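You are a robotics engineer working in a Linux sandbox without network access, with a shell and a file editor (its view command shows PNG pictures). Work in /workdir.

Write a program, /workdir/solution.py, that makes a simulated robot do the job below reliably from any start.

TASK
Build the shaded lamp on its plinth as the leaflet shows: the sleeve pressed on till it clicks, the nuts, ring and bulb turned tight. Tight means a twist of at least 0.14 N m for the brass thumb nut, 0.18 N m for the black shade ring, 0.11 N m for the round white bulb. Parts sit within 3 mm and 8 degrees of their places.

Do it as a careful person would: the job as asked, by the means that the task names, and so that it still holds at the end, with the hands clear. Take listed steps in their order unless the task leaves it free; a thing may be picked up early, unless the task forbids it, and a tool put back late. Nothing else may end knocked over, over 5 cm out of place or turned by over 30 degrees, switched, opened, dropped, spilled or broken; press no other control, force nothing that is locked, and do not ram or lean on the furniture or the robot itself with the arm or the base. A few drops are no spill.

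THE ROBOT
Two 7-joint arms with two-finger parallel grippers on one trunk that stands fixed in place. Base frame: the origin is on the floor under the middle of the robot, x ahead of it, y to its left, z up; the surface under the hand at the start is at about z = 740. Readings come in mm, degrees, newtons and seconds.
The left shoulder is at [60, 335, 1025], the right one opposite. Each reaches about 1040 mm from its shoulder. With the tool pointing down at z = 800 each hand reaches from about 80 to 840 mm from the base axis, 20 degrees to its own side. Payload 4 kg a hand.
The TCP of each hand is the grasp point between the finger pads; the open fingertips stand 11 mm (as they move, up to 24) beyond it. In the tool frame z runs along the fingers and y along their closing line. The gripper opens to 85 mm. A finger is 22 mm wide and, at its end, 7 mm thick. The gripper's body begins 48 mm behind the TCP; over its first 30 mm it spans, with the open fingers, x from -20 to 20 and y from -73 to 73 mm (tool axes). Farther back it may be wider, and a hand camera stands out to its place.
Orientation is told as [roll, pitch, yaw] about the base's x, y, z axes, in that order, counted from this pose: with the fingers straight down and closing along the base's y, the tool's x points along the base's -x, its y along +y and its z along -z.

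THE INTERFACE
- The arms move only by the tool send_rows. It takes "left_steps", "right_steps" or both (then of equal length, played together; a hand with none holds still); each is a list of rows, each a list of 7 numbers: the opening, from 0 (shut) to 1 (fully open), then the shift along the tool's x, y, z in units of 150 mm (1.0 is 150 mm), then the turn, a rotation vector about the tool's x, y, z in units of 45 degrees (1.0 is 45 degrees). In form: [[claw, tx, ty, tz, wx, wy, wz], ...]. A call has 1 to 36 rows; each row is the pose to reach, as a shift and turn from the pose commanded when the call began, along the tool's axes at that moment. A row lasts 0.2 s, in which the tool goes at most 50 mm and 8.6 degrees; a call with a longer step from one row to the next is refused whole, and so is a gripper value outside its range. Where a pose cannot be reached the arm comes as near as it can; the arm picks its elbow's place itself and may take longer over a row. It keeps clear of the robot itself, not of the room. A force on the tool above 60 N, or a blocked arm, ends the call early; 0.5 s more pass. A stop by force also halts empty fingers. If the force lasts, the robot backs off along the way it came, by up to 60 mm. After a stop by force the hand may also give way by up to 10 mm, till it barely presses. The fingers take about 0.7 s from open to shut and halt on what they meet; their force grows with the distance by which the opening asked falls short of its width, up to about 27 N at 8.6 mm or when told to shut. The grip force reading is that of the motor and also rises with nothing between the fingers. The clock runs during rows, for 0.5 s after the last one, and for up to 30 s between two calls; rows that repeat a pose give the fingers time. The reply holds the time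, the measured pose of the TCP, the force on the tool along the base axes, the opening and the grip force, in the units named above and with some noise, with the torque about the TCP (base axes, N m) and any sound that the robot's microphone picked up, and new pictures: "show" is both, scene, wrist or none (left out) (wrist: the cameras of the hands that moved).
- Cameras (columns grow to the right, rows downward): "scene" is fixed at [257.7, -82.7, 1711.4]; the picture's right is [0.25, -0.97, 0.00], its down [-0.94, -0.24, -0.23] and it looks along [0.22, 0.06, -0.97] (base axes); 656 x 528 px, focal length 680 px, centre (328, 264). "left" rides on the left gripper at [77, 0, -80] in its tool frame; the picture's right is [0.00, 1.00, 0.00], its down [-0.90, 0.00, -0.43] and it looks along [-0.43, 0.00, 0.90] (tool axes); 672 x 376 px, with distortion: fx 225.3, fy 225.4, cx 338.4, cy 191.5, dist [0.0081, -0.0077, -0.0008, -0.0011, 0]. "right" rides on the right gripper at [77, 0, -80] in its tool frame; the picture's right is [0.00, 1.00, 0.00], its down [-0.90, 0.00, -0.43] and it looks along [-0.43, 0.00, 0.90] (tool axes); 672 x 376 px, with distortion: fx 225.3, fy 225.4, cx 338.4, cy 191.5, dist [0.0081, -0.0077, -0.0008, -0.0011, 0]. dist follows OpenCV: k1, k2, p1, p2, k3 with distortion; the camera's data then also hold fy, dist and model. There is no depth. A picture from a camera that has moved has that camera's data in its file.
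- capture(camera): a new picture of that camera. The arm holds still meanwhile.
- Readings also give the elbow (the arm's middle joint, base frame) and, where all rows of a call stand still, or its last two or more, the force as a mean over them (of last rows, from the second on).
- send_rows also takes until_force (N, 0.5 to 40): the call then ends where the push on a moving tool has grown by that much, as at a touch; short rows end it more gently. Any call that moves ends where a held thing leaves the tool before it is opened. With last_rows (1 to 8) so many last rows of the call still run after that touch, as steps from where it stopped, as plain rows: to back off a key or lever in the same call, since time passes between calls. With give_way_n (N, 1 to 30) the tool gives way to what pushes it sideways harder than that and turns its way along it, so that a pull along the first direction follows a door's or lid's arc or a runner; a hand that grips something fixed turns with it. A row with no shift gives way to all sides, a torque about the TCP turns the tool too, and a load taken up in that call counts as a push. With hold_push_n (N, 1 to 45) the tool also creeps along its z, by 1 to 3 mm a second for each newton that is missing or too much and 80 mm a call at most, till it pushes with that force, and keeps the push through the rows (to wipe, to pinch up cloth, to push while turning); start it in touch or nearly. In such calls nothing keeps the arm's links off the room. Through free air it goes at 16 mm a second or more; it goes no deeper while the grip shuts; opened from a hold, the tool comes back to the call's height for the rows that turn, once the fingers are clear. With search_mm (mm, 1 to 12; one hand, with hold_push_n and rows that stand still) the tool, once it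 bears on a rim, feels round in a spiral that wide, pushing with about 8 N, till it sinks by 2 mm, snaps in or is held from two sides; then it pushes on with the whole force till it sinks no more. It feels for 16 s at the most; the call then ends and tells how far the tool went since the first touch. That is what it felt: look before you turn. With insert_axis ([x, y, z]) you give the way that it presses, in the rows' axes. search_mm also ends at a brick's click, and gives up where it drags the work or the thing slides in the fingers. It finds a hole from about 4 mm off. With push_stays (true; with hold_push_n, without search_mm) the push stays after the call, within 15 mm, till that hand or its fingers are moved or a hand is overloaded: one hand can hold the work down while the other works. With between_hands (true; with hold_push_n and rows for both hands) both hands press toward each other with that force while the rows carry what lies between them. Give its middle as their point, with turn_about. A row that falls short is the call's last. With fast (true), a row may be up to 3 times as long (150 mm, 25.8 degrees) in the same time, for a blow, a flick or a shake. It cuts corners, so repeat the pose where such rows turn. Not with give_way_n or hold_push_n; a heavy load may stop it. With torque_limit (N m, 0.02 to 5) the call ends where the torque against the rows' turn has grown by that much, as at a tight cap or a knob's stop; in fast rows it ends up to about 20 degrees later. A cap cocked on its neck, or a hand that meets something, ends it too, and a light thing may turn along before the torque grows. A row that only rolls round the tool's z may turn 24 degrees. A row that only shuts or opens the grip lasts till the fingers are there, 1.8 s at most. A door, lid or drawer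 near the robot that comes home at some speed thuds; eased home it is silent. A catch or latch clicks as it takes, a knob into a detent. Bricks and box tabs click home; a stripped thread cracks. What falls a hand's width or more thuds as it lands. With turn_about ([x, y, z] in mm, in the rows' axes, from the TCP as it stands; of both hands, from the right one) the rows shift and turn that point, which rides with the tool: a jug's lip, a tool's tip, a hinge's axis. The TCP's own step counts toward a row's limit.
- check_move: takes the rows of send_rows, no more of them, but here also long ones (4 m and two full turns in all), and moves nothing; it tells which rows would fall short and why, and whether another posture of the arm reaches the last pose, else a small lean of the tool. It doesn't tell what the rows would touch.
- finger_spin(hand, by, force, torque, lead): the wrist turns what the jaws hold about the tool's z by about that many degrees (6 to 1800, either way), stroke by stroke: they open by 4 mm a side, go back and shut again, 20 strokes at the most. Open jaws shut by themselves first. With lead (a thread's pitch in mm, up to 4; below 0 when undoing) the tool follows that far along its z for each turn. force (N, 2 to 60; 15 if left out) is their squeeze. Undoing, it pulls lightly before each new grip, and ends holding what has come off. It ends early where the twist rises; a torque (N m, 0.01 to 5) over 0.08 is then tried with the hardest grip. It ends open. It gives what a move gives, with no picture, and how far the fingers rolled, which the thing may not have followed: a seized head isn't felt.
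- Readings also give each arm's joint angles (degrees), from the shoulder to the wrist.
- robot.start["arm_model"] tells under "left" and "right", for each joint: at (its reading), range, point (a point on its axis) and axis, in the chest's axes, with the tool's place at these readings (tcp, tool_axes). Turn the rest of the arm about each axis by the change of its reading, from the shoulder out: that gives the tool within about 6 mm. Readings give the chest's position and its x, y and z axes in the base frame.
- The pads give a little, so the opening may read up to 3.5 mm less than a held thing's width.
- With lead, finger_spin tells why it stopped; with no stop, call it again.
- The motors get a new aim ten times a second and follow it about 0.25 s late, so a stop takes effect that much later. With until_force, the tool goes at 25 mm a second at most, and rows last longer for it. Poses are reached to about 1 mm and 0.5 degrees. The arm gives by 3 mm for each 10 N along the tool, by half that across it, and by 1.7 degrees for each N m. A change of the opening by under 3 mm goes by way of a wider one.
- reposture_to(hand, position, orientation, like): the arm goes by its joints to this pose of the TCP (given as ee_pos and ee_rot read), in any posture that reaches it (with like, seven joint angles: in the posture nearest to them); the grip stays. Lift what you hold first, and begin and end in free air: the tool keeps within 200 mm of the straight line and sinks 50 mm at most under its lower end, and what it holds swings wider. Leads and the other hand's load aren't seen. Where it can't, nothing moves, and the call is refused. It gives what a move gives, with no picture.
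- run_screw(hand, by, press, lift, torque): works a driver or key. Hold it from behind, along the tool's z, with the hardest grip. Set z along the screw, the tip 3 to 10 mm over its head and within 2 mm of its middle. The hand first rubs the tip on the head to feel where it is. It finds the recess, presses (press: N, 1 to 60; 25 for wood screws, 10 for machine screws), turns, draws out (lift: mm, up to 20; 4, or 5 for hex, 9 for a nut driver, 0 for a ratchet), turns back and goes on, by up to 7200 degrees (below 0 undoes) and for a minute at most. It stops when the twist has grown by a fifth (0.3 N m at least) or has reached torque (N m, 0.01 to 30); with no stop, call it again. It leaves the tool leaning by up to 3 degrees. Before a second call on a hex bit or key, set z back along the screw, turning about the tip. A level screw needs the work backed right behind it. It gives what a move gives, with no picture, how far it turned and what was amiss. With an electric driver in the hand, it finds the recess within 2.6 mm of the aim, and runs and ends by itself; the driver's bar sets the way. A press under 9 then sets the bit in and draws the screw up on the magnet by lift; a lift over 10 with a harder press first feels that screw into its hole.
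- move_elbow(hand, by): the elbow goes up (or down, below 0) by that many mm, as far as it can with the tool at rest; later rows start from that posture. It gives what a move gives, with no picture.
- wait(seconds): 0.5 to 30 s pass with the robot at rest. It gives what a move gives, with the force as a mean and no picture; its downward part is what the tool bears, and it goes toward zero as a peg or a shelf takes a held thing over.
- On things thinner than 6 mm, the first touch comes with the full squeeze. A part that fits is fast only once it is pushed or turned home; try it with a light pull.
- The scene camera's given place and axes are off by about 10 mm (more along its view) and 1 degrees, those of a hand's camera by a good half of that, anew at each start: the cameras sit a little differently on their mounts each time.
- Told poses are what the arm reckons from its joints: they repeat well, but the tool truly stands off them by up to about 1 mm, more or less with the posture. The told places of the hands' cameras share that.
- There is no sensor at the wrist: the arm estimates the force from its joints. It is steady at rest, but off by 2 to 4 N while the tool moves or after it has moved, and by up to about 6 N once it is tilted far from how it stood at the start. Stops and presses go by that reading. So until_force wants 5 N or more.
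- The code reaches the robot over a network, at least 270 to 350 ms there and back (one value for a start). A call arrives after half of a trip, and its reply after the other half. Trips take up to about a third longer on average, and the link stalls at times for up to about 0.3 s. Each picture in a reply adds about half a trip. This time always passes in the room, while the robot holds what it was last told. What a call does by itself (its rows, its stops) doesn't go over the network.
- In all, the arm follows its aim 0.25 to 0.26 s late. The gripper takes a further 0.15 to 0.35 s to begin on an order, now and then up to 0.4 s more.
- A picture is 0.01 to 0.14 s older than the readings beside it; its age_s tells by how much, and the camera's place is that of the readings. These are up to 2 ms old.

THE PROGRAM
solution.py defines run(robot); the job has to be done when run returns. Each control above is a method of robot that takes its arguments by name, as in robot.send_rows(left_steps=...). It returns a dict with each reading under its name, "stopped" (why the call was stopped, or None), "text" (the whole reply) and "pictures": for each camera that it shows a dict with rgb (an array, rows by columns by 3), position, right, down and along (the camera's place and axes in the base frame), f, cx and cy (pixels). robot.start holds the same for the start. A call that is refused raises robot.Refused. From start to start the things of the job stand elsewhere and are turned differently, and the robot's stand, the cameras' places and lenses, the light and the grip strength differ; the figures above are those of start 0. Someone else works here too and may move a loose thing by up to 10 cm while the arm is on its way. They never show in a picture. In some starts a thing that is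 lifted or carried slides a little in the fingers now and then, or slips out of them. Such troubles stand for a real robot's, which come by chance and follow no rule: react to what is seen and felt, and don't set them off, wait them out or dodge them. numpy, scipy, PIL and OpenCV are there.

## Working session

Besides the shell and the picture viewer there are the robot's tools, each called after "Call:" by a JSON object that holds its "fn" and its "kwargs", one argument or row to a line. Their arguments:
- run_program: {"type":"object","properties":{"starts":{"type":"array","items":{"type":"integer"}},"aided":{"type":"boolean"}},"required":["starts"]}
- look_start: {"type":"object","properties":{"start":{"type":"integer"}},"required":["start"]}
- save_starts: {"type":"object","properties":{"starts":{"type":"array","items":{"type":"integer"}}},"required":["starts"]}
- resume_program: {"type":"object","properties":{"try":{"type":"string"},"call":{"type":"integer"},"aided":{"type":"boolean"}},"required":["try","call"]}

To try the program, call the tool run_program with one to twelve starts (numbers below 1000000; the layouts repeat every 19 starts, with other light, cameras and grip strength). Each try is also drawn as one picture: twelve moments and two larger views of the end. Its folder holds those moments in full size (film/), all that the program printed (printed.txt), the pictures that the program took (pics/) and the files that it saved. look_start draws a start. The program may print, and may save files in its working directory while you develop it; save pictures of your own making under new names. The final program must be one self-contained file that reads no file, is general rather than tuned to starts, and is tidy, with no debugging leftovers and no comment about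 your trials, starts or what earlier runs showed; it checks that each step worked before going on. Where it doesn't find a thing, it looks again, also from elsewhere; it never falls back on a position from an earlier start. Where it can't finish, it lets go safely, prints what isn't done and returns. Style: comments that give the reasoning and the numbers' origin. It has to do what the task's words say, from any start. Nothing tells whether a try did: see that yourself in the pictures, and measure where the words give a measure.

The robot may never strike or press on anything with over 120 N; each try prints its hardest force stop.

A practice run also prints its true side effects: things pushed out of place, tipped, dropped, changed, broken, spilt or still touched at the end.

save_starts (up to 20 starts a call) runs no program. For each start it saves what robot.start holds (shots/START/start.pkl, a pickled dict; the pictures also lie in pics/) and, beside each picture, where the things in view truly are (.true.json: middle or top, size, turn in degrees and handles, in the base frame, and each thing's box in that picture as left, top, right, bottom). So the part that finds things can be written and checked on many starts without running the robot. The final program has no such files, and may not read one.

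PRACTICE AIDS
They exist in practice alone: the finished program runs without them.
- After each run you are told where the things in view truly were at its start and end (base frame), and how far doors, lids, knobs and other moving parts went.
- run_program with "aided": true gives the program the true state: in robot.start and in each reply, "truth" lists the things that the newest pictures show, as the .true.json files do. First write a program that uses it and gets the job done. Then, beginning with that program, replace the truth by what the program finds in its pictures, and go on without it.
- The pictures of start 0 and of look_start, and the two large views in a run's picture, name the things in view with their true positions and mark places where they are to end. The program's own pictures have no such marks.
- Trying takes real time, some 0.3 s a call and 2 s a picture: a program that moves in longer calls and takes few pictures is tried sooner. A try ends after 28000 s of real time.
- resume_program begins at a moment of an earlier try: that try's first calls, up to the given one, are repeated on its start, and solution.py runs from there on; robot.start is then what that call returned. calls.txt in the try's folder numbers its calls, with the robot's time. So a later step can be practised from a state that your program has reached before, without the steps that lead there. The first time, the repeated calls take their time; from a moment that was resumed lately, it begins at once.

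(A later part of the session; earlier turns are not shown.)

```bash
cd /workdir && cat dev/src/c_view.py dev/src/d_find.py
```

```text
# ---------------------------------------------------------------- pictures

# Colours as ranges of redness, goldness and lightness: logarithms of ratios to the green mat
# in the same camera, which takes out that camera's cast and gain.
COLOURS = {'mat': ((-0.4, 0.08), (-0.1, 0.25), (-0.8, 0.4)),
           'wood': ((0.36, 0.8), (-0.15, 0.1), (-0.9, 0.0)),
           'brass': ((0.05, 0.9), (0.1, 2), (-2, 1.5)),
           'beige': ((0.15, 0.7), (-0.13, 2), (-0.6, 1.3)),
           'black': ((-0.1, 0.6), (-0.4, 0.1), (-5, -0.4)),
           'white': ((0.03, 0.5), (-0.35, 0.02), (0.15, 3))}


def lookup(image, uv, how=cv2.INTER_LINEAR):
    """The image's values at a two-dimensional array of points."""
    return cv2.remap(image, np.float32(uv), None, how)


class View:
    """One picture, freed of its distortion, with the place it was taken from."""

    CELL = 4        # pixels, the grid of the map of what blocks the sight

    def __init__(self, picture, mount=np.zeros(6)):
        self.f = np.array([picture['f'], picture.get('fy', picture['f'])])
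        self.centre = np.array([picture['cx'], picture['cy']])
        self.K = np.array([[self.f[0], 0, self.centre[0]], [0, self.f[1], self.centre[1]], [0, 0, 1]])
        self.size = picture['rgb'].shape[1::-1]
        source, _ = cv2.initUndistortRectifyMap(self.K, np.array(picture.get('dist', np.zeros(5)), float),
                                                None, self.K, self.size, cv2.CV_32FC2)
        self.rgb = cv2.remap(np.ascontiguousarray(picture['rgb']), source, None, cv2.INTER_CUBIC,
                             borderMode=cv2.BORDER_REPLICATE)
        axes = np.array([picture['right'], picture['down'], picture['along']], float).T
        self.told = Pose(picture['position'], Rotation.from_matrix(axes).as_matrix())
        self.remount(mount)
        self.free = np.full((self.size[1] // self.CELL, self.size[0] // self.CELL), 1e4, np.float32)
        self.free[[0, -1]] = self.free[:, [0, -1]] = 0
        self.mat, self.maps = None, {}

    def remount(self, mount):
        """Corrects the told place by a shift and a turn in the camera's own axes."""
        self.pose = self.told @ Pose(mount[:3], turn(mount[3:], 1))

    def project(self, points):
        q = np.float32(points - self.pose.p) @ np.float32(self.K @ self.pose.R.T).T
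        depth = np.maximum(q[..., 2], 1)
        return q[..., :2] / depth[..., None], depth

    def rays(self, uv):
        """Directions in the camera's axes, of depth 1."""
        return np.concatenate([(uv - self.centre) / self.f, np.ones_like(uv[..., :1])], -1)

    def block(self, corners):
        """Notes that the sight ends at the convex body with these corners."""
        uv, depth = self.project(corners)
        shadow = np.zeros(self.free.shape, np.uint8)
        cv2.fillConvexPoly(shadow, cv2.convexHull(np.int32(uv[depth > 5] / self.CELL)), 1)
        shadow = cv2.dilate(shadow, np.ones((3, 3), np.uint8)) > 0
        self.free[shadow] = np.minimum(self.free[shadow], np.median(depth) - 10)

    def cell(self, uv):
        index = (uv / self.CELL).astype(int)
        return index[..., 1].clip(0, self.free.shape[0] - 1), index[..., 0].clip(0, self.free.shape[1] - 1)

    def sees(self, uv, depth):
        return (depth > 20) & (depth < self.free[self.cell(uv)])

    def colour(self, name):
        """How well each pixel agrees with one of COLOURS, from 0 to 255."""
        if name not in self.maps:
            r, g, b = np.moveaxis(np.log((cv2.GaussianBlur(np.float32(self.rgb), None, 0.8) + 6) / (self.mat + 6)), 2, 0)
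            agreement = 255.0
            for value, (low, high), soft in zip((r - g, g - b - 0.55 * (r - g), (r + g + b) / 3),
                                                COLOURS[name], (0.1, 0.1, 0.3)):
                agreement = agreement * np.clip(np.minimum(value - low, high - value) / soft + 0.5, 0, 1)
            self.maps[name] = np.uint8(agreement)
        return self.maps[name]

    def rough_edges(self, uv, normal):
        """Like the second measure of edges(), but on a blurred picture, and quick."""
        if 'edges' not in self.maps:
            soft = cv2.GaussianBlur(np.float32(self.rgb), None, 1.2)
            gx, gy = (cv2.Sobel(soft, -1, dx, 1 - dx, scale=0.125) for dx in (1, 0))
            xx, yy, xy = (gx * gx).sum(2), (gy * gy).sum(2), (gx * gy).sum(2)
            doubled = np.dstack([xx - yy, 2 * xy]) / (xx + yy + (2.5 + 0.01 * soft.sum(2)) ** 2)[..., None]
            self.maps['edges'] = np.int16(1000 * doubled)
        m, x, y = lookup(self.maps['edges'], uv), normal[..., 0], normal[..., 1]
        return (m[..., 0] * (x * x - y * y) + m[..., 1] * 2 * x * y) / 1000

    def edges(self, uv, normal):
        """By how much the colour changes faster across an edge than along it: as it is, and
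        scaled to level off at 1 for clear edges, whatever their contrast."""
        if 'fine' not in self.maps:
            self.maps['fine'] = cv2.GaussianBlur(np.int16(self.rgb) * 16, None, 0.6)
        a, b, c, d = (np.float32(lookup(self.maps['fine'], uv + 0.5 * way, cv2.INTER_CUBIC)) / 16
                      for way in (normal, -normal, normal[..., ::-1] * [1, -1], normal[..., ::-1] * [-1, 1]))
        across, along = ((a - b) ** 2).sum(-1), ((c - d) ** 2).sum(-1)
        faint = 3.2 + 0.013 * c.sum(-1)     # the grain, which grows with the brightness
        return across - along, (across - along) / (across + along + faint ** 2)

    def across(self, points, ways):
        """Where edge points fall in the picture, whether they are in sight, and the edge's normal."""
        uv, depth = self.project(points)
        along = unit(self.project(points + 0.5 * ways)[0] - uv)
        return uv, self.sees(uv, depth), np.stack([-along[..., 1], along[..., 0]], -1)


def calibrate(views):
    """The camera's error on its mount: the one that makes the rays to each spot, seen in two of
    the pictures, meet. Returns it and those spots, or None if too few were matched."""
    sift = cv2.SIFT_create(contrastThreshold=0.012, enable_precise_upscale=True)
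    spots = []
    for view in views:
        keys, marks = sift.detectAndCompute(cv2.cvtColor(view.rgb, cv2.COLOR_RGB2GRAY), None)
        uv = np.array([k.pt for k in keys])
        use = (np.array([k.size for k in keys]) < 10) & view.sees(uv, 150)
        spots.append((unit(view.rays(uv[use])), np.sqrt(marks / marks.sum(1, keepdims=True))[use]))
    pairs, rays = [], []
    for i, a in enumerate(views):
        for j, b in enumerate(views[:i]):
            alike = spots[i][1] @ spots[j][1].T
            best, top = alike.argmax(1), np.sort(alike, 1)[:, -2:]
            sure = (alike.argmax(0)[best] == np.arange(len(best))) & (1 - top[:, 1] < 0.64 * (1 - top[:, 0]))
            ra, rb = spots[i][0][sure], spots[j][0][best[sure]]
            wa, wb, base = ra @ a.told.R.T, rb @ b.told.R.T, b.told.p - a.told.p
            square = np.cross(wa, wb)
            size = (square ** 2).sum(1) + 1e-9
            ta, tb = ((np.cross(base, w) * square).sum(1) / size for w in (wb, wa))
            near = (abs(square @ base) < 25 * np.sqrt(size)) & (np.minimum(ta, tb) > 120) & (np.maximum(ta, tb) < 700)
            pairs += [(i, j)] * near.sum()
            rays.append(np.stack([ra[near], rb[near]], 1))
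    if len(pairs) < 150:
        return None
    pairs, rays = np.array(pairs), np.vstack(rays)

    def sights(mount):
        for view in views:
            view.remount(mount)
        axes, places = np.array([v.pose.R for v in views]), np.array([v.pose.p for v in views])
        return *np.einsum('npij,npj->pni', axes[pairs], rays), places[pairs[:, 0]], places[pairs[:, 1]]

    def misses(mount):
        wa, wb, a, b = sights(mount)
        spread = (np.cross(b - a, wa) ** 2 + np.cross(b - a, wb) ** 2).sum(1)
        return (np.cross(wa, wb) * (b - a)).sum(1) / np.sqrt(spread) * views[0].f[0]

    mount = np.zeros(6)
    for pixels in (3, 1, 0.4):
        mount = least_squares(misses, mount, loss='cauchy', f_scale=pixels).x
    wa, wb, a, b = sights(mount)
    square = np.cross(wa, wb)
    size = (square ** 2).sum(1) + 1e-9
    points = a + wa * ((np.cross(b - a, wb) * square).sum(1) / size)[:, None]
    return mount, points[(abs(misses(mount)) < 0.7) & (size > 0.15 ** 2)]


# ---------------------------------------------------------------- fitting a shape to pictures

def visible_outline(shape, pose, view, covers):
    """The rows of the shape's outline that are hidden neither by itself nor by the covers."""
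    rows = shape.outline(pose.inverse()(view.pose.p))
    for cover in covers:
        into = cover.pose.inverse()
        points, eye = (into @ pose)(rows[:, :3]), into(view.pose.p)
        off = np.linalg.norm(np.cross(cover.shape.middle - points, unit(eye - points)), axis=1)
        doubtful = np.flatnonzero(off < cover.shape.size)
        rows = np.delete(rows, doubtful[~cover.shape.in_sight(points[doubtful], eye)], 0)
    return rows


def fit(shape, pose, views, shift=(5, 5, 5), twist=(10, 10, 10), reach=4.0, covers=(), axes=np.eye(3)):
    """Moves the shape until its outline lies on the pictures' edges. shift (mm) and twist
    (degrees) say how far off the given pose may be, along and about these axes; reach is
    how far, in pixels, edges are first looked for. Returns the pose, the share of the outline
    that lies on an edge, and how much outline was in sight (about 1 for each 2 mm)."""
    both = np.kron(np.eye(2), axes)
    stiffness = both / np.r_[shift, np.radians(twist)] ** 2 @ both.T
    moved, share, amount = np.zeros(6), 0.0, 0.0
    for pixels in [reach, reach] + list(np.geomspace(reach, 1.5, 4)) + [1.5]:
        steps = np.arange(-math.ceil(2 * pixels) - 1, math.ceil(2 * pixels) + 2) / 2
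        middle = pose(shape.middle)
        H, g, share, amount = stiffness.copy(), -stiffness @ moved, 0.0, 0.0
        for view in views:
            rows = visible_outline(shape, pose, view, covers)
            points = pose(rows[:, :3])
            uv, seen, normal = view.across(points, rows[:, 3:6] @ pose.R.T)
            if seen.sum() < 5:
                continue
            points, uv, normal, weight = points[seen], uv[seen], normal[seen], rows[seen, 6]
            raw, clear = view.edges(uv[:, None] + normal[:, None] * steps[:, None], normal[:, None])
            raw = np.sqrt(np.maximum(raw, 0))
            before, here, after = raw[:, :-2], raw[:, 1:-1], raw[:, 2:]
            appeal = ((here >= before) & (here > after)) * here ** 0.5 * np.exp(-(steps[1:-1] / pixels) ** 2)
            pick = np.arange(len(uv)), appeal.argmax(1)
            bend = np.minimum(before[pick] - 2 * here[pick] + after[pick], -1e-6)
            off = steps[1:-1][pick[1]] + np.clip(0.25 * (before[pick] - after[pick]) / bend, -0.25, 0.25)
            trust = weight * (appeal[pick] > 0) * np.maximum(clear[:, 1:-1][pick], 0)
            share += trust @ np.exp(-(off / 0.9) ** 2)
            amount += weight.sum()
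            # Pixels across the edge for each mm that a point moves. Neighbouring points err
            # together, so each counts as good to 1 pixel only.
            q = (points - view.pose.p) @ view.pose.R
            slope = normal * view.f / q[:, 2:]
            slope = np.c_[slope, -(slope * q[:, :2]).sum(1) / q[:, 2]] @ view.pose.R.T
            J = np.c_[slope, np.cross(points - middle, slope)]
            trust /= 1 + (off / (0.4 * pixels)) ** 2
            H += (J.T * trust) @ J
            g += (J.T * trust) @ off
        step = np.linalg.solve(H, g)
        moved += step
        R = Rotation.from_rotvec(step[3:]).as_matrix() @ pose.R
        pose = Pose(middle + step[:3] - R @ shape.middle, R)
    return pose, share / max(amount, 1), amount


def best_fit(shape, pose, offsets, *how):
    """The best of several fits, for a pose that may be off by more than its edges are apart."""
    return max((fit(shape, pose.shifted(offset), *how) for offset in offsets), key=lambda f: f[1])


# ---------------------------------------------------------------- the bench

def sheet_of_points(xs, ys, z):
    x, y = np.meshgrid(xs, ys, indexing='ij')
    return np.dstack([x, y, np.zeros(x.shape) + z])


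def colour_map(views, name, points):
    """The share of the pictures that show that colour at each point; 0 where none sees it."""
    total, weights = 0, 1e-3
    for view in views:
        uv, depth = view.project(points)
        weight = view.sees(uv, depth) * (250 / np.maximum(depth, 200)) ** 2
        total, weights = total + weight * lookup(view.colour(name), uv) / 255, weights + weight
    return np.float32(total / weights)


def mat_colour(views):
    """The mat is the one large green thing: about a tenth of a picture from above the bench."""
    pixels = np.vstack([cv2.resize(v.rgb, None, fx=0.25, fy=0.25, interpolation=cv2.INTER_AREA).reshape(-1, 3)
                        for v in views]).astype(np.float32)
    green = np.log(pixels + 30) @ [-0.5, 1, -0.5]
    return np.median(pixels[green > np.percentile(green, 93)], 0)


def find_board(views, table):
    """The board's pose to a few mm: a green oblong with the brown plinth behind its middle.
    Its x points to the back. Returns None if there is no such thing."""
    cell = 4
    points = sheet_of_points(np.arange(-100, 1200, cell), np.arange(-750, 750, cell), table + BOARD.height)
    mat, wood = colour_map(views, 'mat', points), colour_map(views, 'wood', points)
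    patch, best = sheet_of_points(*[np.arange(-80, 81) * cell] * 2, 0), (0.6, None)
    for yaw in np.arange(-75, 76, 1.5):
        u, v, _ = np.moveaxis(patch @ turn(UP, yaw), 2, 0)
        beyond = np.maximum(abs(u) - 121, abs(v) - 264)
        plinth = (abs(u - PLINTH_BACK) < 50) & (abs(v) < 70)
        inner, border, margin = (beyond < 0) & ~plinth, (beyond > -20) & (beyond < 0), (beyond > 0) & (beyond < 20)
        green = 0.5 * inner / inner.sum() + 0.5 * border / border.sum() - margin / margin.sum()
        score = cv2.filter2D(mat, -1, np.float32(green)) + cv2.filter2D(wood, -1, np.float32(0.5 * plinth / plinth.sum()))
        top = np.unravel_index(score.argmax(), score.shape)
        if score[top] > best[0]:
            best = score[top], Pose([*points[top][:2], table], turn(UP, yaw))
    return best[1]


class Bench:
    """The board with what is fixed on and round it, as maps of heights in the board's frame."""

    CELL, CORNER, CELLS = 1.5, np.array([-330.0, -600.0]), (540, 800)

    def __init__(self, board, spots):
        """spots are points seen in the room; those on the leaflet tell where its foot stands."""
        self.board = board
        u, v = np.indices(self.CELLS) * self.CELL + self.CORNER[:, None, None]
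        self.ground = np.float32(BOARD.height * ((abs(u) < 125) & (abs(v) < 268)))
        self.ground[(abs(u - PLINTH_BACK) < 62) & (abs(v) < 34)] = 23       # the plinth's four blocks
        self.ground[(abs(u - PLINTH_BACK) < 24) & (abs(v) < 83)] = 23
        block = (abs(u - BULB_BLOCK[0]) < 24) & (abs(v - BULB_BLOCK[1]) < 24)
        self.ground[block & (np.hypot(u - BULB_BLOCK[0], v - BULB_BLOCK[1]) > 17)] = 35

        lean = math.tan(math.radians(36))       # of the leaflets, which are 265 mm high
        x, y, z = board.inverse()(spots).T
        on = (x > 130) & (x - lean * z > 110) & (x - lean * z < 260) & (abs(y) < 200) & (z > 20) & (z < 260)
        foot = np.array([140.0, 0.0])           # if it is not made out: close behind the board
        if on.sum() > 30:
            foot = least_squares(lambda f: (x - lean * z - f[0] - f[1] * y)[on], [np.median((x - lean * z)[on]), 0],
                                 loss='cauchy', f_scale=3).x
        self.foot = foot
        neighbour = v < -287
        self.barred = np.float32(np.maximum.reduce([
            self.ground, np.clip((u + 4 - np.where(neighbour, 112, foot[0] + foot[1] * v)) / lean, 0, 270),
            35 * block, 13 * (neighbour & (u > -127)), 48 * ((v < -305) & (u > -127))]))    # the next board and its things

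    def cell(self, points):
        local = (points - self.board.p) @ self.board.R
        index = np.rint((local[..., :2] - self.CORNER) / self.CELL).astype(int)
        return index[..., 0].clip(0, self.CELLS[0] - 1), index[..., 1].clip(0, self.CELLS[1] - 1)

    def relief(self, things, margin=None):
        """A function that tells how far points are above the bench with these things on it.
        With a margin, all is taken as that much wider, and as high as it may be."""
        tops = np.zeros(self.CELLS, np.float32)
        for thing in things:
            points = thing.pose(thing.shape.skin)
            np.maximum.at(tops, self.cell(points), points[:, 2] - self.board.p[2])
        heights = cv2.morphologyEx(tops, cv2.MORPH_CLOSE, np.ones((5, 5), np.uint8))
        if margin is None:
            heights = np.maximum(heights, self.ground)
        else:
            disc = cv2.getStructuringElement(cv2.MORPH_ELLIPSE, [2 * round(margin / self.CELL) + 1] * 2)
            heights = cv2.dilate(np.maximum(heights, self.barred), disc)
        return lambda points: points[..., 2] - self.board.p[2] - heights[self.cell(points)]


# ---------------------------------------------------------------- finding a part

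def likeness(part, middles, axes, views):
    """For many poses at once (the shape's middles and axes): how well its outline lies on
    edges, and by how much its colour stands out. Returns a score of both, and the colour's share."""
    shape, sums = part.shape, np.zeros((4, len(middles)))
    for view in views:
        uv, depth = view.project(middles)
        near = np.flatnonzero(view.sees(uv, depth) & (depth < 400))
        if not len(near):
            continue
        R, sight = axes[near], unit(view.pose.p - middles[near])
        z = R[:, :, 2]
        if shape.round:
            y = unit(np.cross(z, sight))
            R = np.stack([np.cross(y, z), y, z], 2)
        rows, dots = shape.sketch(np.degrees(np.arccos((z * sight).sum(1))))
        back, origins = np.float32(R.swapaxes(1, 2)), np.float32(middles[near] - z * shape.middle[2])[:, None]
        uv, seen, normal = view.across(rows[..., :3] @ back + origins, rows[..., 3:6] @ back)
        shown = lookup(view.colour(part.colour), view.project(dots @ back + origins)[0]) / 255
        weight = seen.mean(1) ** 2 * (250 / np.maximum(depth[near], 200)) ** 2
        edge = (view.rough_edges(uv, normal) * seen).sum(1) / (seen.sum(1) + 1)
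        sums[:, near] += weight * np.array([np.ones(len(near)), edge, shown[:, :24].mean(1), shown[:, 24:].mean(1)])
    edge, inside, beside = sums[1:] / (sums[0] + 0.3)
    return edge + 0.5 * inside - 0.35 * beside, inside


def candidates(part, views, bench, others, places):
    """The likeliest poses of a part that lies somewhere among the places (a sheet of points).
    Poses are sown where its colour shows, let down onto the bench, and bred: the best of each
    patch and of each way up go on, with ever smaller random changes."""
    shape, rng, above = part.shape, np.random.default_rng(0), bench.relief(others)
    places = places - above(places)[..., None] * UP
    chance = np.maximum(*[colour_map(views, part.colour, places + height * UP)
                          for height in (0.72 * shape.height, min(shape.radius, shape.height / 2))])
    chance = cv2.blur(chance, [int(shape.radius / 2) | 1] * 2)
    lookalikes = [(o.pose(o.shape.middle), min(o.shape.radius, 22) + 6) for o in others if o.colour == part.colour and not o.home]
    lookalikes.append((bench.board(BULB_BLOCK), 0 if shape is BULB else 30))

    def taken(points):
        return np.any([np.linalg.norm((points - at)[..., :2], axis=-1) < radius for at, radius in lookalikes], 0)

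    count = 1200
    where = places.reshape(-1, 3)[evenly((chance ** 2 * ~taken(places)).ravel() + 1e-9, count)]
    where[:, 2] = 0     # x, y and the height of the gap under it
    tilts = rng.choice([0, 0, 0, 0, 20, 45, 70, 90, 105, 180] if shape.round and shape is not SHADE else [0, 0, 12], count)
    axes = Rotation.from_euler('zyz', np.c_[rng.uniform(0, 360, count), tilts, rng.uniform(0, 360, count)], degrees=True)
    rims = np.float32(shape.rims[evenly(np.ones(len(shape.rims)), 80)] - shape.middle)
    kept = np.zeros((0, 16))    # score, where, middle, axes
    for size, keep in zip(np.geomspace(1, 0.12, 12), (90, 70, 50, 40, 30, 24, 18, 14, 12, 10, 8, 8)):
        R = axes.as_matrix()
        middles = where * [1, 1, 0]
        middles[:, 2] = where[:, 2] - above(middles[:, None] + rims @ R.swapaxes(1, 2)).min(1)
        score = likeness(part, middles, R, views)[0] - 0.004 * where[:, 2] - taken(middles)
        kept = np.vstack([kept, np.c_[score, where, middles, R.reshape(-1, 9)]])
        kept = kept[np.argsort(-kept[:, 0])]
        ways = kept[:, 9::3] if shape.round else kept[:, 7::3]
        chosen, left = [], np.ones(len(kept), bool)
        while left.any() and len(chosen) < keep:
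            chosen.append(left.argmax())
            apart = np.linalg.norm(kept[:, 4:7] - kept[chosen[-1], 4:7], axis=1)
            left &= (apart > 0.6 * shape.radius) | (ways @ ways[chosen[-1]] < 0.8)
        kept = kept[chosen]
        children = kept[np.arange(max(6 * len(kept), 250)) % len(kept)]
        noise = rng.normal(size=(len(children), 6)) * size * rng.choice([0.3, 1], (len(children), 1))
        where = children[:, 1:4] + noise[:, :3] * [*[2 + 0.15 * shape.radius] * 2, 2]
        where[:, 2] = np.maximum(where[:, 2], 0)
        axes = (Rotation.from_rotvec(noise[:, 3:] * ([25, 25, 25] if shape.radius < 30 else [4, 4, 20]), degrees=True)
                * Rotation.from_matrix(children[:, 7:].reshape(-1, 3, 3)))
    return [Pose(row[4:7] - row[9::3] * shape.middle[2], row[7:].reshape(3, 3)) for row in kept]


def locate(part, views, bench, others, places):
    """The part's pose if it shows among the places, else None."""
    shape, above, found = part.shape, bench.relief(others), []
    poses = candidates(part, views, bench, others, places)[:6]
    for pose in poses[:2]:      # most things stand square, so that is tried as well
        square = Pose(pose(shape.middle) - shape.middle, swing(pose.axis, UP) @ pose.R)
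        poses.append(square.shifted(-np.percentile(above(square(shape.rims)), 5) * UP))
    for pose in poses:
        middle = pose(shape.middle)
        if any(np.linalg.norm(middle - o.pose(o.shape.middle)) < 0.75 * min(o.shape.radius, 20) + 4 for o in others):
            continue    # that is the other thing
        near = sorted((v for v in views if v.sees(*v.project(middle))), key=lambda v: np.linalg.norm(v.pose.p - middle))[:6]
        covers = [o for o in others if o.shape is not PLINTH]
        pose, share, amount = fit(shape, pose, near, (3, 3, 1), reach=3, covers=covers)
        score, colour = likeness(part, pose(shape.middle)[None], pose.R[None], views)
        if len(near) < 2 or colour[0] < 0.3 or score[0] + share < 0.9:
            continue
        # Either way up, a nut or the insert looks much alike. The true way rests on what is
        # under it (tried a little to each side, for the board's edge) and explains more lines.
        gap = min(abs(above(pose(shape.rims) + [x, y, 0]).min()) for x in (-2, 0, 2) for y in (-2, 0, 2))
        merit = score[0] + share - 0.05 * min(gap, 5) + 0.25 * math.log(amount / len(near)) - 0.0006 * pose.tilt
        found.append((merit, pose, near, covers))
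    if not found:
        return None
    _, pose, near, covers = max(found, key=lambda f: f[0])
    axis = -pose.axis if shape is RING and pose.tilt > 90 else pose.axis
    if angle(axis, UP) < (30 if shape is BULB else 5):     # it can only be standing square
        R = bench.board.R if shape.round else swing(axis, UP) @ pose.R
        pose = Pose(pose(shape.middle) - shape.middle, R)
        return fit(shape, pose, near, (2, 2, 2), (0.01, 0.01, 0.01 if shape.round else 2), 2, covers)[0]
    if shape.round:     # choose its y level, so that a hand can close along it
        level = unit(np.cross(UP, axis) + 0.03 * bench.board.R[:, 1])
        R = np.c_[np.cross(level, axis), level, axis]
        return Pose(pose(shape.middle) - axis * shape.middle[2], Rotation.from_matrix(R).as_matrix())
    return pose
```

Call:
{"fn": "resume_program", "kwargs": {
  "try": "018_start114",
  "call": 328,
  "aided": true
}}

```text
start 114: the program ran to its end; ended at 825 s after 48 calls; force stops 0; side effects: none; picture: runs/019_start114/film.png
truly, at the start (base frame, mm): porcelain lamp holder middle [600.0, 183.0, 759.0], turned -74.0 degrees; contact insert middle [500.0, 200.0, 761.0], turned -132.0 degrees; enamel lamp shade middle [581.0, -222.0, 763.0], turned -104.0 degrees; brass thumb nut middle [374.0, 177.0, 746.0], turned 19.0 degrees; brass thumb nut middle [477.0, -153.0, 758.0], turned -45.0 degrees; black holder sleeve middle [431.0, 95.0, 772.0], turned -157.0 degrees; black shade ring middle [440.0, -29.0, 758.0], turned 110.0 degrees; round white bulb middle [462.0, -290.0, 791.0], turned -141.0 degrees; orange pin keeper middle [535.0, -363.0, 758.0], turned -90.0 degrees; flat mains blade middle [545.0, -421.0, 766.0], turned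 -90.0 degrees; green circuit board middle [465.0, -425.0, 766.0], turned -90.0 degrees; lamp plinth middle [575.0, -40.0, 769.0], turned -90.0 degrees; shaded lamp work board middle [525.0, -40.0, 757.0], turned -90.0 degrees; flat mains blade middle [545.0, -459.0, 766.0], turned -90.0 degrees; shaded lamp leaflet middle [781.0, -57.0, 873.0], turned -87.0 degrees; night light back shell middle [541.0, -555.0, 783.0], turned -90.0 degrees
truly, at the end (base frame, mm): porcelain lamp holder middle [576.0, -40.0, 781.0], turned -90.0 degrees; contact insert middle [576.0, -40.0, 789.0], turned 159.0 degrees; enamel lamp shade middle [575.0, -40.0, 816.0], turned -176.0 degrees; brass thumb nut middle [576.0, -86.0, 786.0], turned -61.0 degrees; black holder sleeve middle [576.0, -40.0, 808.0], turned 61.0 degrees; black shade ring middle [576.0, -40.0, 818.0], turned 1.0 degrees; round white bulb middle [462.0, -290.0, 791.0], turned -141.0 degrees; lamp plinth middle [576.0, -40.0, 769.0], turned -89.0 degrees; shaded lamp work board middle [525.0, -40.0, 757.0], turned -90.0 degrees; shaded lamp leaflet middle [781.0, -57.0, 873.0], turned -87.0 degrees; green circuit board middle [465.0, -425.0, 766.0], turned -90.0 degrees; flat mains blade middle [545.0, -421.0, 766.0], turned -90.0 degrees; flat mains blade middle [545.0, -459.0, 766.0], turned -90.0 degrees; orange pin keeper middle [535.0, -363.0, 758.0], turned -90.0 degrees; black panda ear middle [424.0, -605.0, 763.0], turned -90.0 degrees; night light back shell middle [541.0, -555.0, 783.0], turned -90.0 degrees
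```

```bash
cd /workdir && cat runs/019_start114/log.txt | cut -c1-260
```

```text
 651/ 894    1 L 2  [574.8, -39.1, 841.2] [0.1, -0.3, 150.2] F [0.4, 0.3, -0.7] Tz 0.14 w 63.6 0.0 j [58, 64, 61, 59, -53, 82, 21]  
 654/ 896    2 L 4  [574.9, -39.4, 841.2] [0.1, -0.1, -128.6] F [0.6, 0.3, 0.6] Tz 0.06 w 63.6 0.0 j [60, 69, 73, 59, -63, 87, -56]  
 654/ 897    pic left
 654/ 897    truth [('sleeve', [576.0, -40.0, 808.0], -141.0, 0), ('ring', [576.0, -40.0, 821.0], 127.0, 0), ('plinth', [576.0, -40.0, 769.0], -89.0, 0)]
 654/ 897 spin {'by': 360, 'force': 6, 'lead': 2.6}
 677/ 954    4 L finger_spin  [575.1, -39.8, 841.8] [0.3, -0.1, 51.3] F [0.2, 1.0, -0.3] Tz -0.01 w 68.5 0.0 j [36, 55, 2, 57, -1, 68, 94]  ['heard: pop', 'fingers rolled: 360.0', 'strokes: 3']
 677/ 955    pic left
 677/ 955    truth [('sleeve', [575.0, -39.0, 808.0], -98.0, 0), ('ring', [575.0, -39.0, 820.0], 126.0, 0), ('plinth', [575.0, -39.0, 769.0], -89.0, 0)]
 677/ 955 RESNAP
 680/ 959    6 L 1  [574.8, -39.6, 841.9] [0.4, -0.1, 51.3] F [0.1, 0.9, 0.0] Tz 0.14 w 54.0 26.3 j [36, 55, 2, 57, -1, 69, 94]  
 681/ 963    7 L 4  [575.6, -40.0, 853.6] [0.3, -0.1, 51.3] F [-0.5, 1.6, -2.1] Tz 0.07 w 54.0 26.6 j [36, 54, 2, 56, -1, 70, 94]  
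 683/ 968    8 L 7 f10 [575.3, -40.1, 842.8] [0.3, -0.1, 51.3] F [-0.8, 2.3, 2.0] Tz 0.12 w 54.0 26.3 j [36, 55, 1, 57, -1, 69, 94]  
 683/ 968       off [0.2, -0.3, 2.0]
 685/ 972    9 L 5 f15 [575.4, -40.2, 842.1] [0.3, -0.1, 51.3] F [-0.5, 3.2, 7.7] Tz 0.07 w 54.0 26.9 j [36, 55, 1, 57, -1, 69, 94]  ['heard: snap']
 685/ 972       off [0.3, -0.4, 6.3]
 687/ 975    10 L 1  [575.3, -40.2, 842.1] [0.3, -0.1, 51.3] F [0.5, 1.4, -0.6] Tz 0.02 w 62.4 0.2 j [36, 55, 1, 57, -1, 69, 94]  
 687/ 975       off [0.2, -0.4, 6.3]
 688/ 976    11 L 1  [574.4, -39.9, 841.9] [0.3, -0.1, 51.3] F [0.2, 0.7, -0.5] Tz -0.03 w 62.4 0.1 j [36, 55, 1, 57, -1, 69, 94]  
 688/ 976 clicked True
 688/ 976 spin {'by': 360, 'force': 6, 'lead': 2.6}
 717/1026    12 L finger_spin  [575.3, -39.2, 840.8] [0.3, -0.7, 114.3] F [-0.6, -0.1, -0.3] Tz 0.01 w 54.0 26.5 j [37, 55, 4, 56, -3, 69, 32] it has come off its thread and is still held ['heard: pop', 'fingers rolled: 297.0', 'strokes: 3']
 717/1028    pic left
 717/1028    truth [('sleeve', [575.0, -40.0, 808.0], -105.0, 0), ('ring', [575.0, -40.0, 818.0], -171.0, 0), ('plinth', [575.0, -40.0, 769.0], -90.0, 0)]
 717/1028 RESNAP
 719/1031    14 L 1  [575.3, -39.0, 840.8] [0.3, -0.7, 114.2] F [-0.7, 0.1, -0.4] Tz 0.03 w 54.0 27.1 j [37, 55, 4, 56, -3, 69, 32]  
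 720/1034    15 L 4  [575.3, -39.1, 852.8] [0.3, -0.7, 114.3] F [-0.3, 0.8, -2.1] Tz 0.06 w 54.0 27.2 j [37, 54, 4, 56, -3, 71, 32]  
 723/1038    16 L 7 f10 [576.0, -39.5, 841.6] [0.2, -0.7, 114.3] F [0.0, 1.7, 2.6] Tz 0.1 w 54.0 26.6 j [37, 55, 4, 56, -3, 70, 32]  
 723/1038       off [0.7, -0.3, 1.8]
 724/1042    17 L 5 f15 [575.8, -39.3, 840.4] [0.1, -0.7, 114.3] F [-1.7, 3.5, 8.2] Tz 0.1 w 54.0 27.1 j [37, 55, 4, 56, -3, 69, 32]  
 724/1042       off [0.5, -0.1, 5.6]
 727/1047    18 L 1  [575.8, -39.3, 840.5] [0.2, -0.7, 114.3] F [0.5, 1.4, 0.3] Tz 0.17 w 62.4 0.0 j [37, 55, 4, 56, -3, 69, 32]  
 727/1047       off [0.5, -0.1, 5.7]
 728/1048    19 L 1  [575.8, -39.3, 840.5] [0.2, -0.7, 114.3] F [0.4, 1.4, 0.2] Tz 0.09 w 62.4 0.0 j [37, 55, 4, 56, -3, 69, 32]  
 728/1048 clicked False
 728/1048 spin {'by': 600, 'force': 6, 'lead': 2.6, 'torque': 0.22}
 775/1149    20 L finger_spin  [576.1, -39.1, 843.0] [0.6, -1.3, 54.1] F [-0.3, 1.5, -0.2] Tz 0.05 w 68.5 0.0 j [28, 57, -20, 56, 18, 71, 80]  ['fingers rolled: 600.0', 'strokes: 5']
 775/1150    pic left
 775/1150    truth [('sleeve', [575.0, -39.0, 809.0], 54.0, 0), ('ring', [575.0, -39.0, 819.0], -51.0, 0), ('plinth', [575.0, -39.0, 769.0], -90.0, 0)]
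 775/1150 RESNAP
 777/1154    22 L 1  [576.1, -39.2, 843.5] [0.9, -1.0, 54.1] F [-0.7, 1.4, 2.4] Tz 0.06 w 54.0 27.0 j [28, 57, -20, 55, 18, 72, 80]  
 779/1157    23 L 4  [576.5, -38.5, 854.1] [0.9, -1.0, 54.1] F [0.4, 0.7, -2.5] Tz 0.21 w 54.0 26.3 j [28, 56, -20, 54, 18, 73, 81]  
 781/1161    24 L 7 f10 [575.9, -39.1, 843.4] [0.9, -1.0, 54.1] F [-0.4, 1.1, 3.4] Tz 0.19 w 54.0 26.3 j [28, 57, -20, 55, 18, 71, 80]  
 783/1165    25 L 5 f15 [575.9, -39.1, 842.5] [0.9, -1.1, 54.1] F [-1.6, 2.5, 7.9] Tz 0.01 w 54.0 27.0 j [28, 57, -20, 55, 18, 71, 80]  ['heard: snap']
 783/1165       off [-0.2, 0.0, 5.5]
 785/1169    26 L 1  [575.9, -39.1, 842.5] [0.9, -1.1, 54.1] F [0.2, 0.7, 0.3] Tz 0.02 w 62.0 0.2 j [28, 57, -20, 55, 18, 71, 80]  
 785/1169       off [-0.2, 0.0, 5.5]
 786/1170    27 L 1  [575.9, -39.0, 842.5] [0.9, -1.1, 54.1] F [0.3, 0.8, 0.2] Tz 0.01 w 62.0 0.1 j [28, 57, -20, 55, 18, 71, 80]  
 786/1170 clicked True
 786/1170 spin {'by': -330, 'force': 15, 'lead': -2.6}
 791/1181    28 L finger_spin  [576.0, -39.6, 843.2] [0.0, -1.1, 95.3] F [0.5, 0.8, -0.1] Tz 0.04 w 54.0 26.2 j [32, 56, -11, 56, 10, 70, 43] it has come off its thread and is still held ['heard: pop', 'fingers rolled: -41.0', 'strokes: 1']
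 792/1183    29 L 1  [576.1, -39.4, 843.1] [0.0, -1.1, 95.3] F [0.6, 1.0, 0.1] Tz -0.03 w 62.9 0.1 j [31, 56, -11, 56, 10, 70, 43]  
 792/1184    pic left
 792/1184    truth [('sleeve', [576.0, -39.0, 808.0], 62.0, 0), ('ring', [576.0, -39.0, 818.0], -10.0, 0), ('plinth', [575.0, -39.0, 769.0], -90.0, 0)]
 792/1184 RESNAP
 795/1188    31 L 1  [576.2, -39.4, 843.5] [0.0, -1.1, 95.3] F [0.9, 0.7, 0.1] Tz 0.02 w 53.6 26.6 j [31, 56, -11, 56, 10, 70, 43]  
 797/1191    32 L 4  [575.7, -39.0, 855.5] [0.0, -1.1, 95.3] F [-0.4, 0.9, -2.4] Tz -0.06 w 53.6 26.3 j [31, 55, -11, 55, 10, 72, 43]  
 799/1195    33 L 7 f10 [575.9, -39.3, 844.6] [0.0, -1.1, 95.4] F [-0.8, 1.8, 3.0] Tz 0.14 w 53.6 26.7 j [31, 56, -11, 56, 10, 70, 43]  
 799/1195       off [-0.2, 0.1, 2.5]
 801/1199    34 L 5 f15 [575.7, -39.2, 843.5] [-0.1, -1.0, 95.3] F [-2.8, 3.6, 9.3] Tz 0.25 w 53.6 25.8 j [31, 56, -11, 56, 10, 70, 43]  ['heard: snap']
 801/1199       off [-0.4, 0.2, 6.4]
 803/1203    35 L 1  [575.8, -39.2, 843.5] [0.0, -1.0, 95.3] F [0.5, 1.2, 0.5] Tz 0.2 w 61.6 0.0 j [31, 56, -11, 56, 10, 70, 43]  
 803/1203       off [-0.3, 0.2, 6.4]
 804/1204    36 L 1  [575.8, -39.2, 843.5] [0.0, -1.0, 95.3] F [0.6, 1.0, 0.5] Tz 0.24 w 61.6 0.1 j [31, 56, -11, 56, 10, 70, 43]  
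 804/1204 clicked True
 804/1204 spin {'by': -330, 'force': 15, 'lead': -2.6}
 808/1212    37 L finger_spin  [575.1, -40.5, 847.9] [-0.4, -0.7, 106.3] F [-1.5, 1.4, 4.3] Tz -0.03 w 44.8 19.0 j [32, 55, -9, 56, 8, 70, 33] it has come off its thread and is still held ['heard: pop', 'fingers rolled: -11.0', 'strokes: 1']
 810/1216    38 L 1  [573.7, -42.7, 853.2] [-0.4, -0.7, 106.2] F [-0.2, 1.4, -0.1] Tz 0.18 w 62.9 0.0 j [33, 55, -9, 56, 8, 70, 33]  ['heard: snap']
 810/1216       off [-1.4, -2.2, 5.3]
 810/1217    pic left
 810/1217    truth [('sleeve', [576.0, -40.0, 808.0], 61.0, 0), ('ring', [576.0, -40.0, 818.0], 1.0, 0), ('plinth', [576.0, -40.0, 769.0], -89.0, 0)]
 810/1217 spin {'by': -330, 'force': 15, 'lead': -2.6}
 814/1220    40 L finger_spin  [573.7, -42.7, 853.2] [-0.4, -0.7, 106.2] F [-0.2, 1.1, -0.1] Tz 0.21 w 0.0 22.2 j [33, 55, -9, 56, 8, 70, 33] the jaws are shut, and hold nothing ['fingers rolled: 0.0', 'strokes: 0']
 816/1221    41 L 1  [573.7, -42.7, 853.2] [-0.4, -0.7, 106.2] F [-0.2, 0.9, 0.0] Tz 0.19 w 63.6 0.0 j [33, 55, -9, 56, 8, 70, 33]  
 816/1223    pic left
 816/1223    truth [('sleeve', [576.0, -40.0, 808.0], 61.0, 0), ('ring', [576.0, -40.0, 818.0], 1.0, 0), ('plinth', [576.0, -40.0, 769.0], -89.0, 0)]
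 816/1223 spin {'by': 360, 'force': 15, 'lead': 2.6}
 819/1225    43 L finger_spin  [573.7, -42.7, 853.2] [-0.4, -0.7, 106.2] F [-0.2, 0.6, 0.0] Tz 0.16 w 0.0 22.1 j [33, 55, -9, 56, 8, 70, 33] the jaws are shut, and hold nothing ['fingers rolled: 0.0', 'strokes: 0']
 819/1226    pic left
 819/1226    truth [('sleeve', [576.0, -40.0, 808.0], 61.0, 0), ('ring', [576.0, -40.0, 818.0], 1.0, 0), ('plinth', [576.0, -40.0, 769.0], -89.0, 0)]
 819/1226 spin {'by': 360, 'force': 15, 'lead': 2.6}
 822/1229    45 L finger_spin  [573.7, -42.7, 853.2] [-0.4, -0.7, 106.2] F [-0.1, 1.1, -0.2] Tz 0.1 w 0.0 21.4 j [33, 55, -9, 56, 8, 70, 33] the jaws are shut, and hold nothing ['fingers rolled: 0.0', 'strokes: 0']
 822/1230    pic left
 822/1230    truth [('sleeve', [576.0, -40.0, 808.0], 61.0, 0), ('ring', [576.0, -40.0, 818.0], 1.0, 0), ('plinth', [576.0, -40.0, 769.0], -89.0, 0)]
 822/1230 spin {'by': 600, 'force': 15, 'lead': 2.6, 'torque': 0.22}
 825/1232    47 L finger_spin  [573.7, -42.7, 853.2] [-0.4, -0.7, 106.2] F [0.0, 1.5, 0.1] Tz 0.08 w 0.0 21.6 j [33, 55, -9, 56, 8, 70, 33] the jaws are shut, and hold nothing ['fingers rolled: 0.0', 'strokes: 0']
 825/1233    pic left
 825/1233    truth [('sleeve', [576.0, -40.0, 808.0], 61.0, 0), ('ring', [576.0, -40.0, 818.0], 1.0, 0), ('plinth', [576.0, -40.0, 769.0], -89.0, 0)]
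 825/1233 aim error median [0.3 0.2 0.5]
```

```bash
cd /workdir && ls runs/ && for r in 010 011 012 013; do for d in runs/${r}_*; do echo "=== $d"; cut -c1-170 $d/printed.txt | head -60; done; done 2>/dev/null | head -190
```

```text
002_start14
003_start14
004_start14
005_start14
006_start21
006_start23
006_start27
006_start29
006_start31
006_start36
007_start14
008_start14
009_start14
009_start33
009_start52
009_start71
009_start90
010_start90
011_start33
012_start33
013_start33
014_start114
014_start116
014_start125
015_start114
015_start116
015_start125
016_start117
016_start118
016_start119
016_start120
016_start121
016_start122
016_start123
016_start124
017_start115
017_start126
017_start127
017_start128
017_start129
017_start130
017_start131
017_start132
018_start114
018_start115
018_start120
018_start128
019_start114
=== runs/010_start90
=== runs/011_start33
=== runs/012_start33
=== runs/013_start33
```

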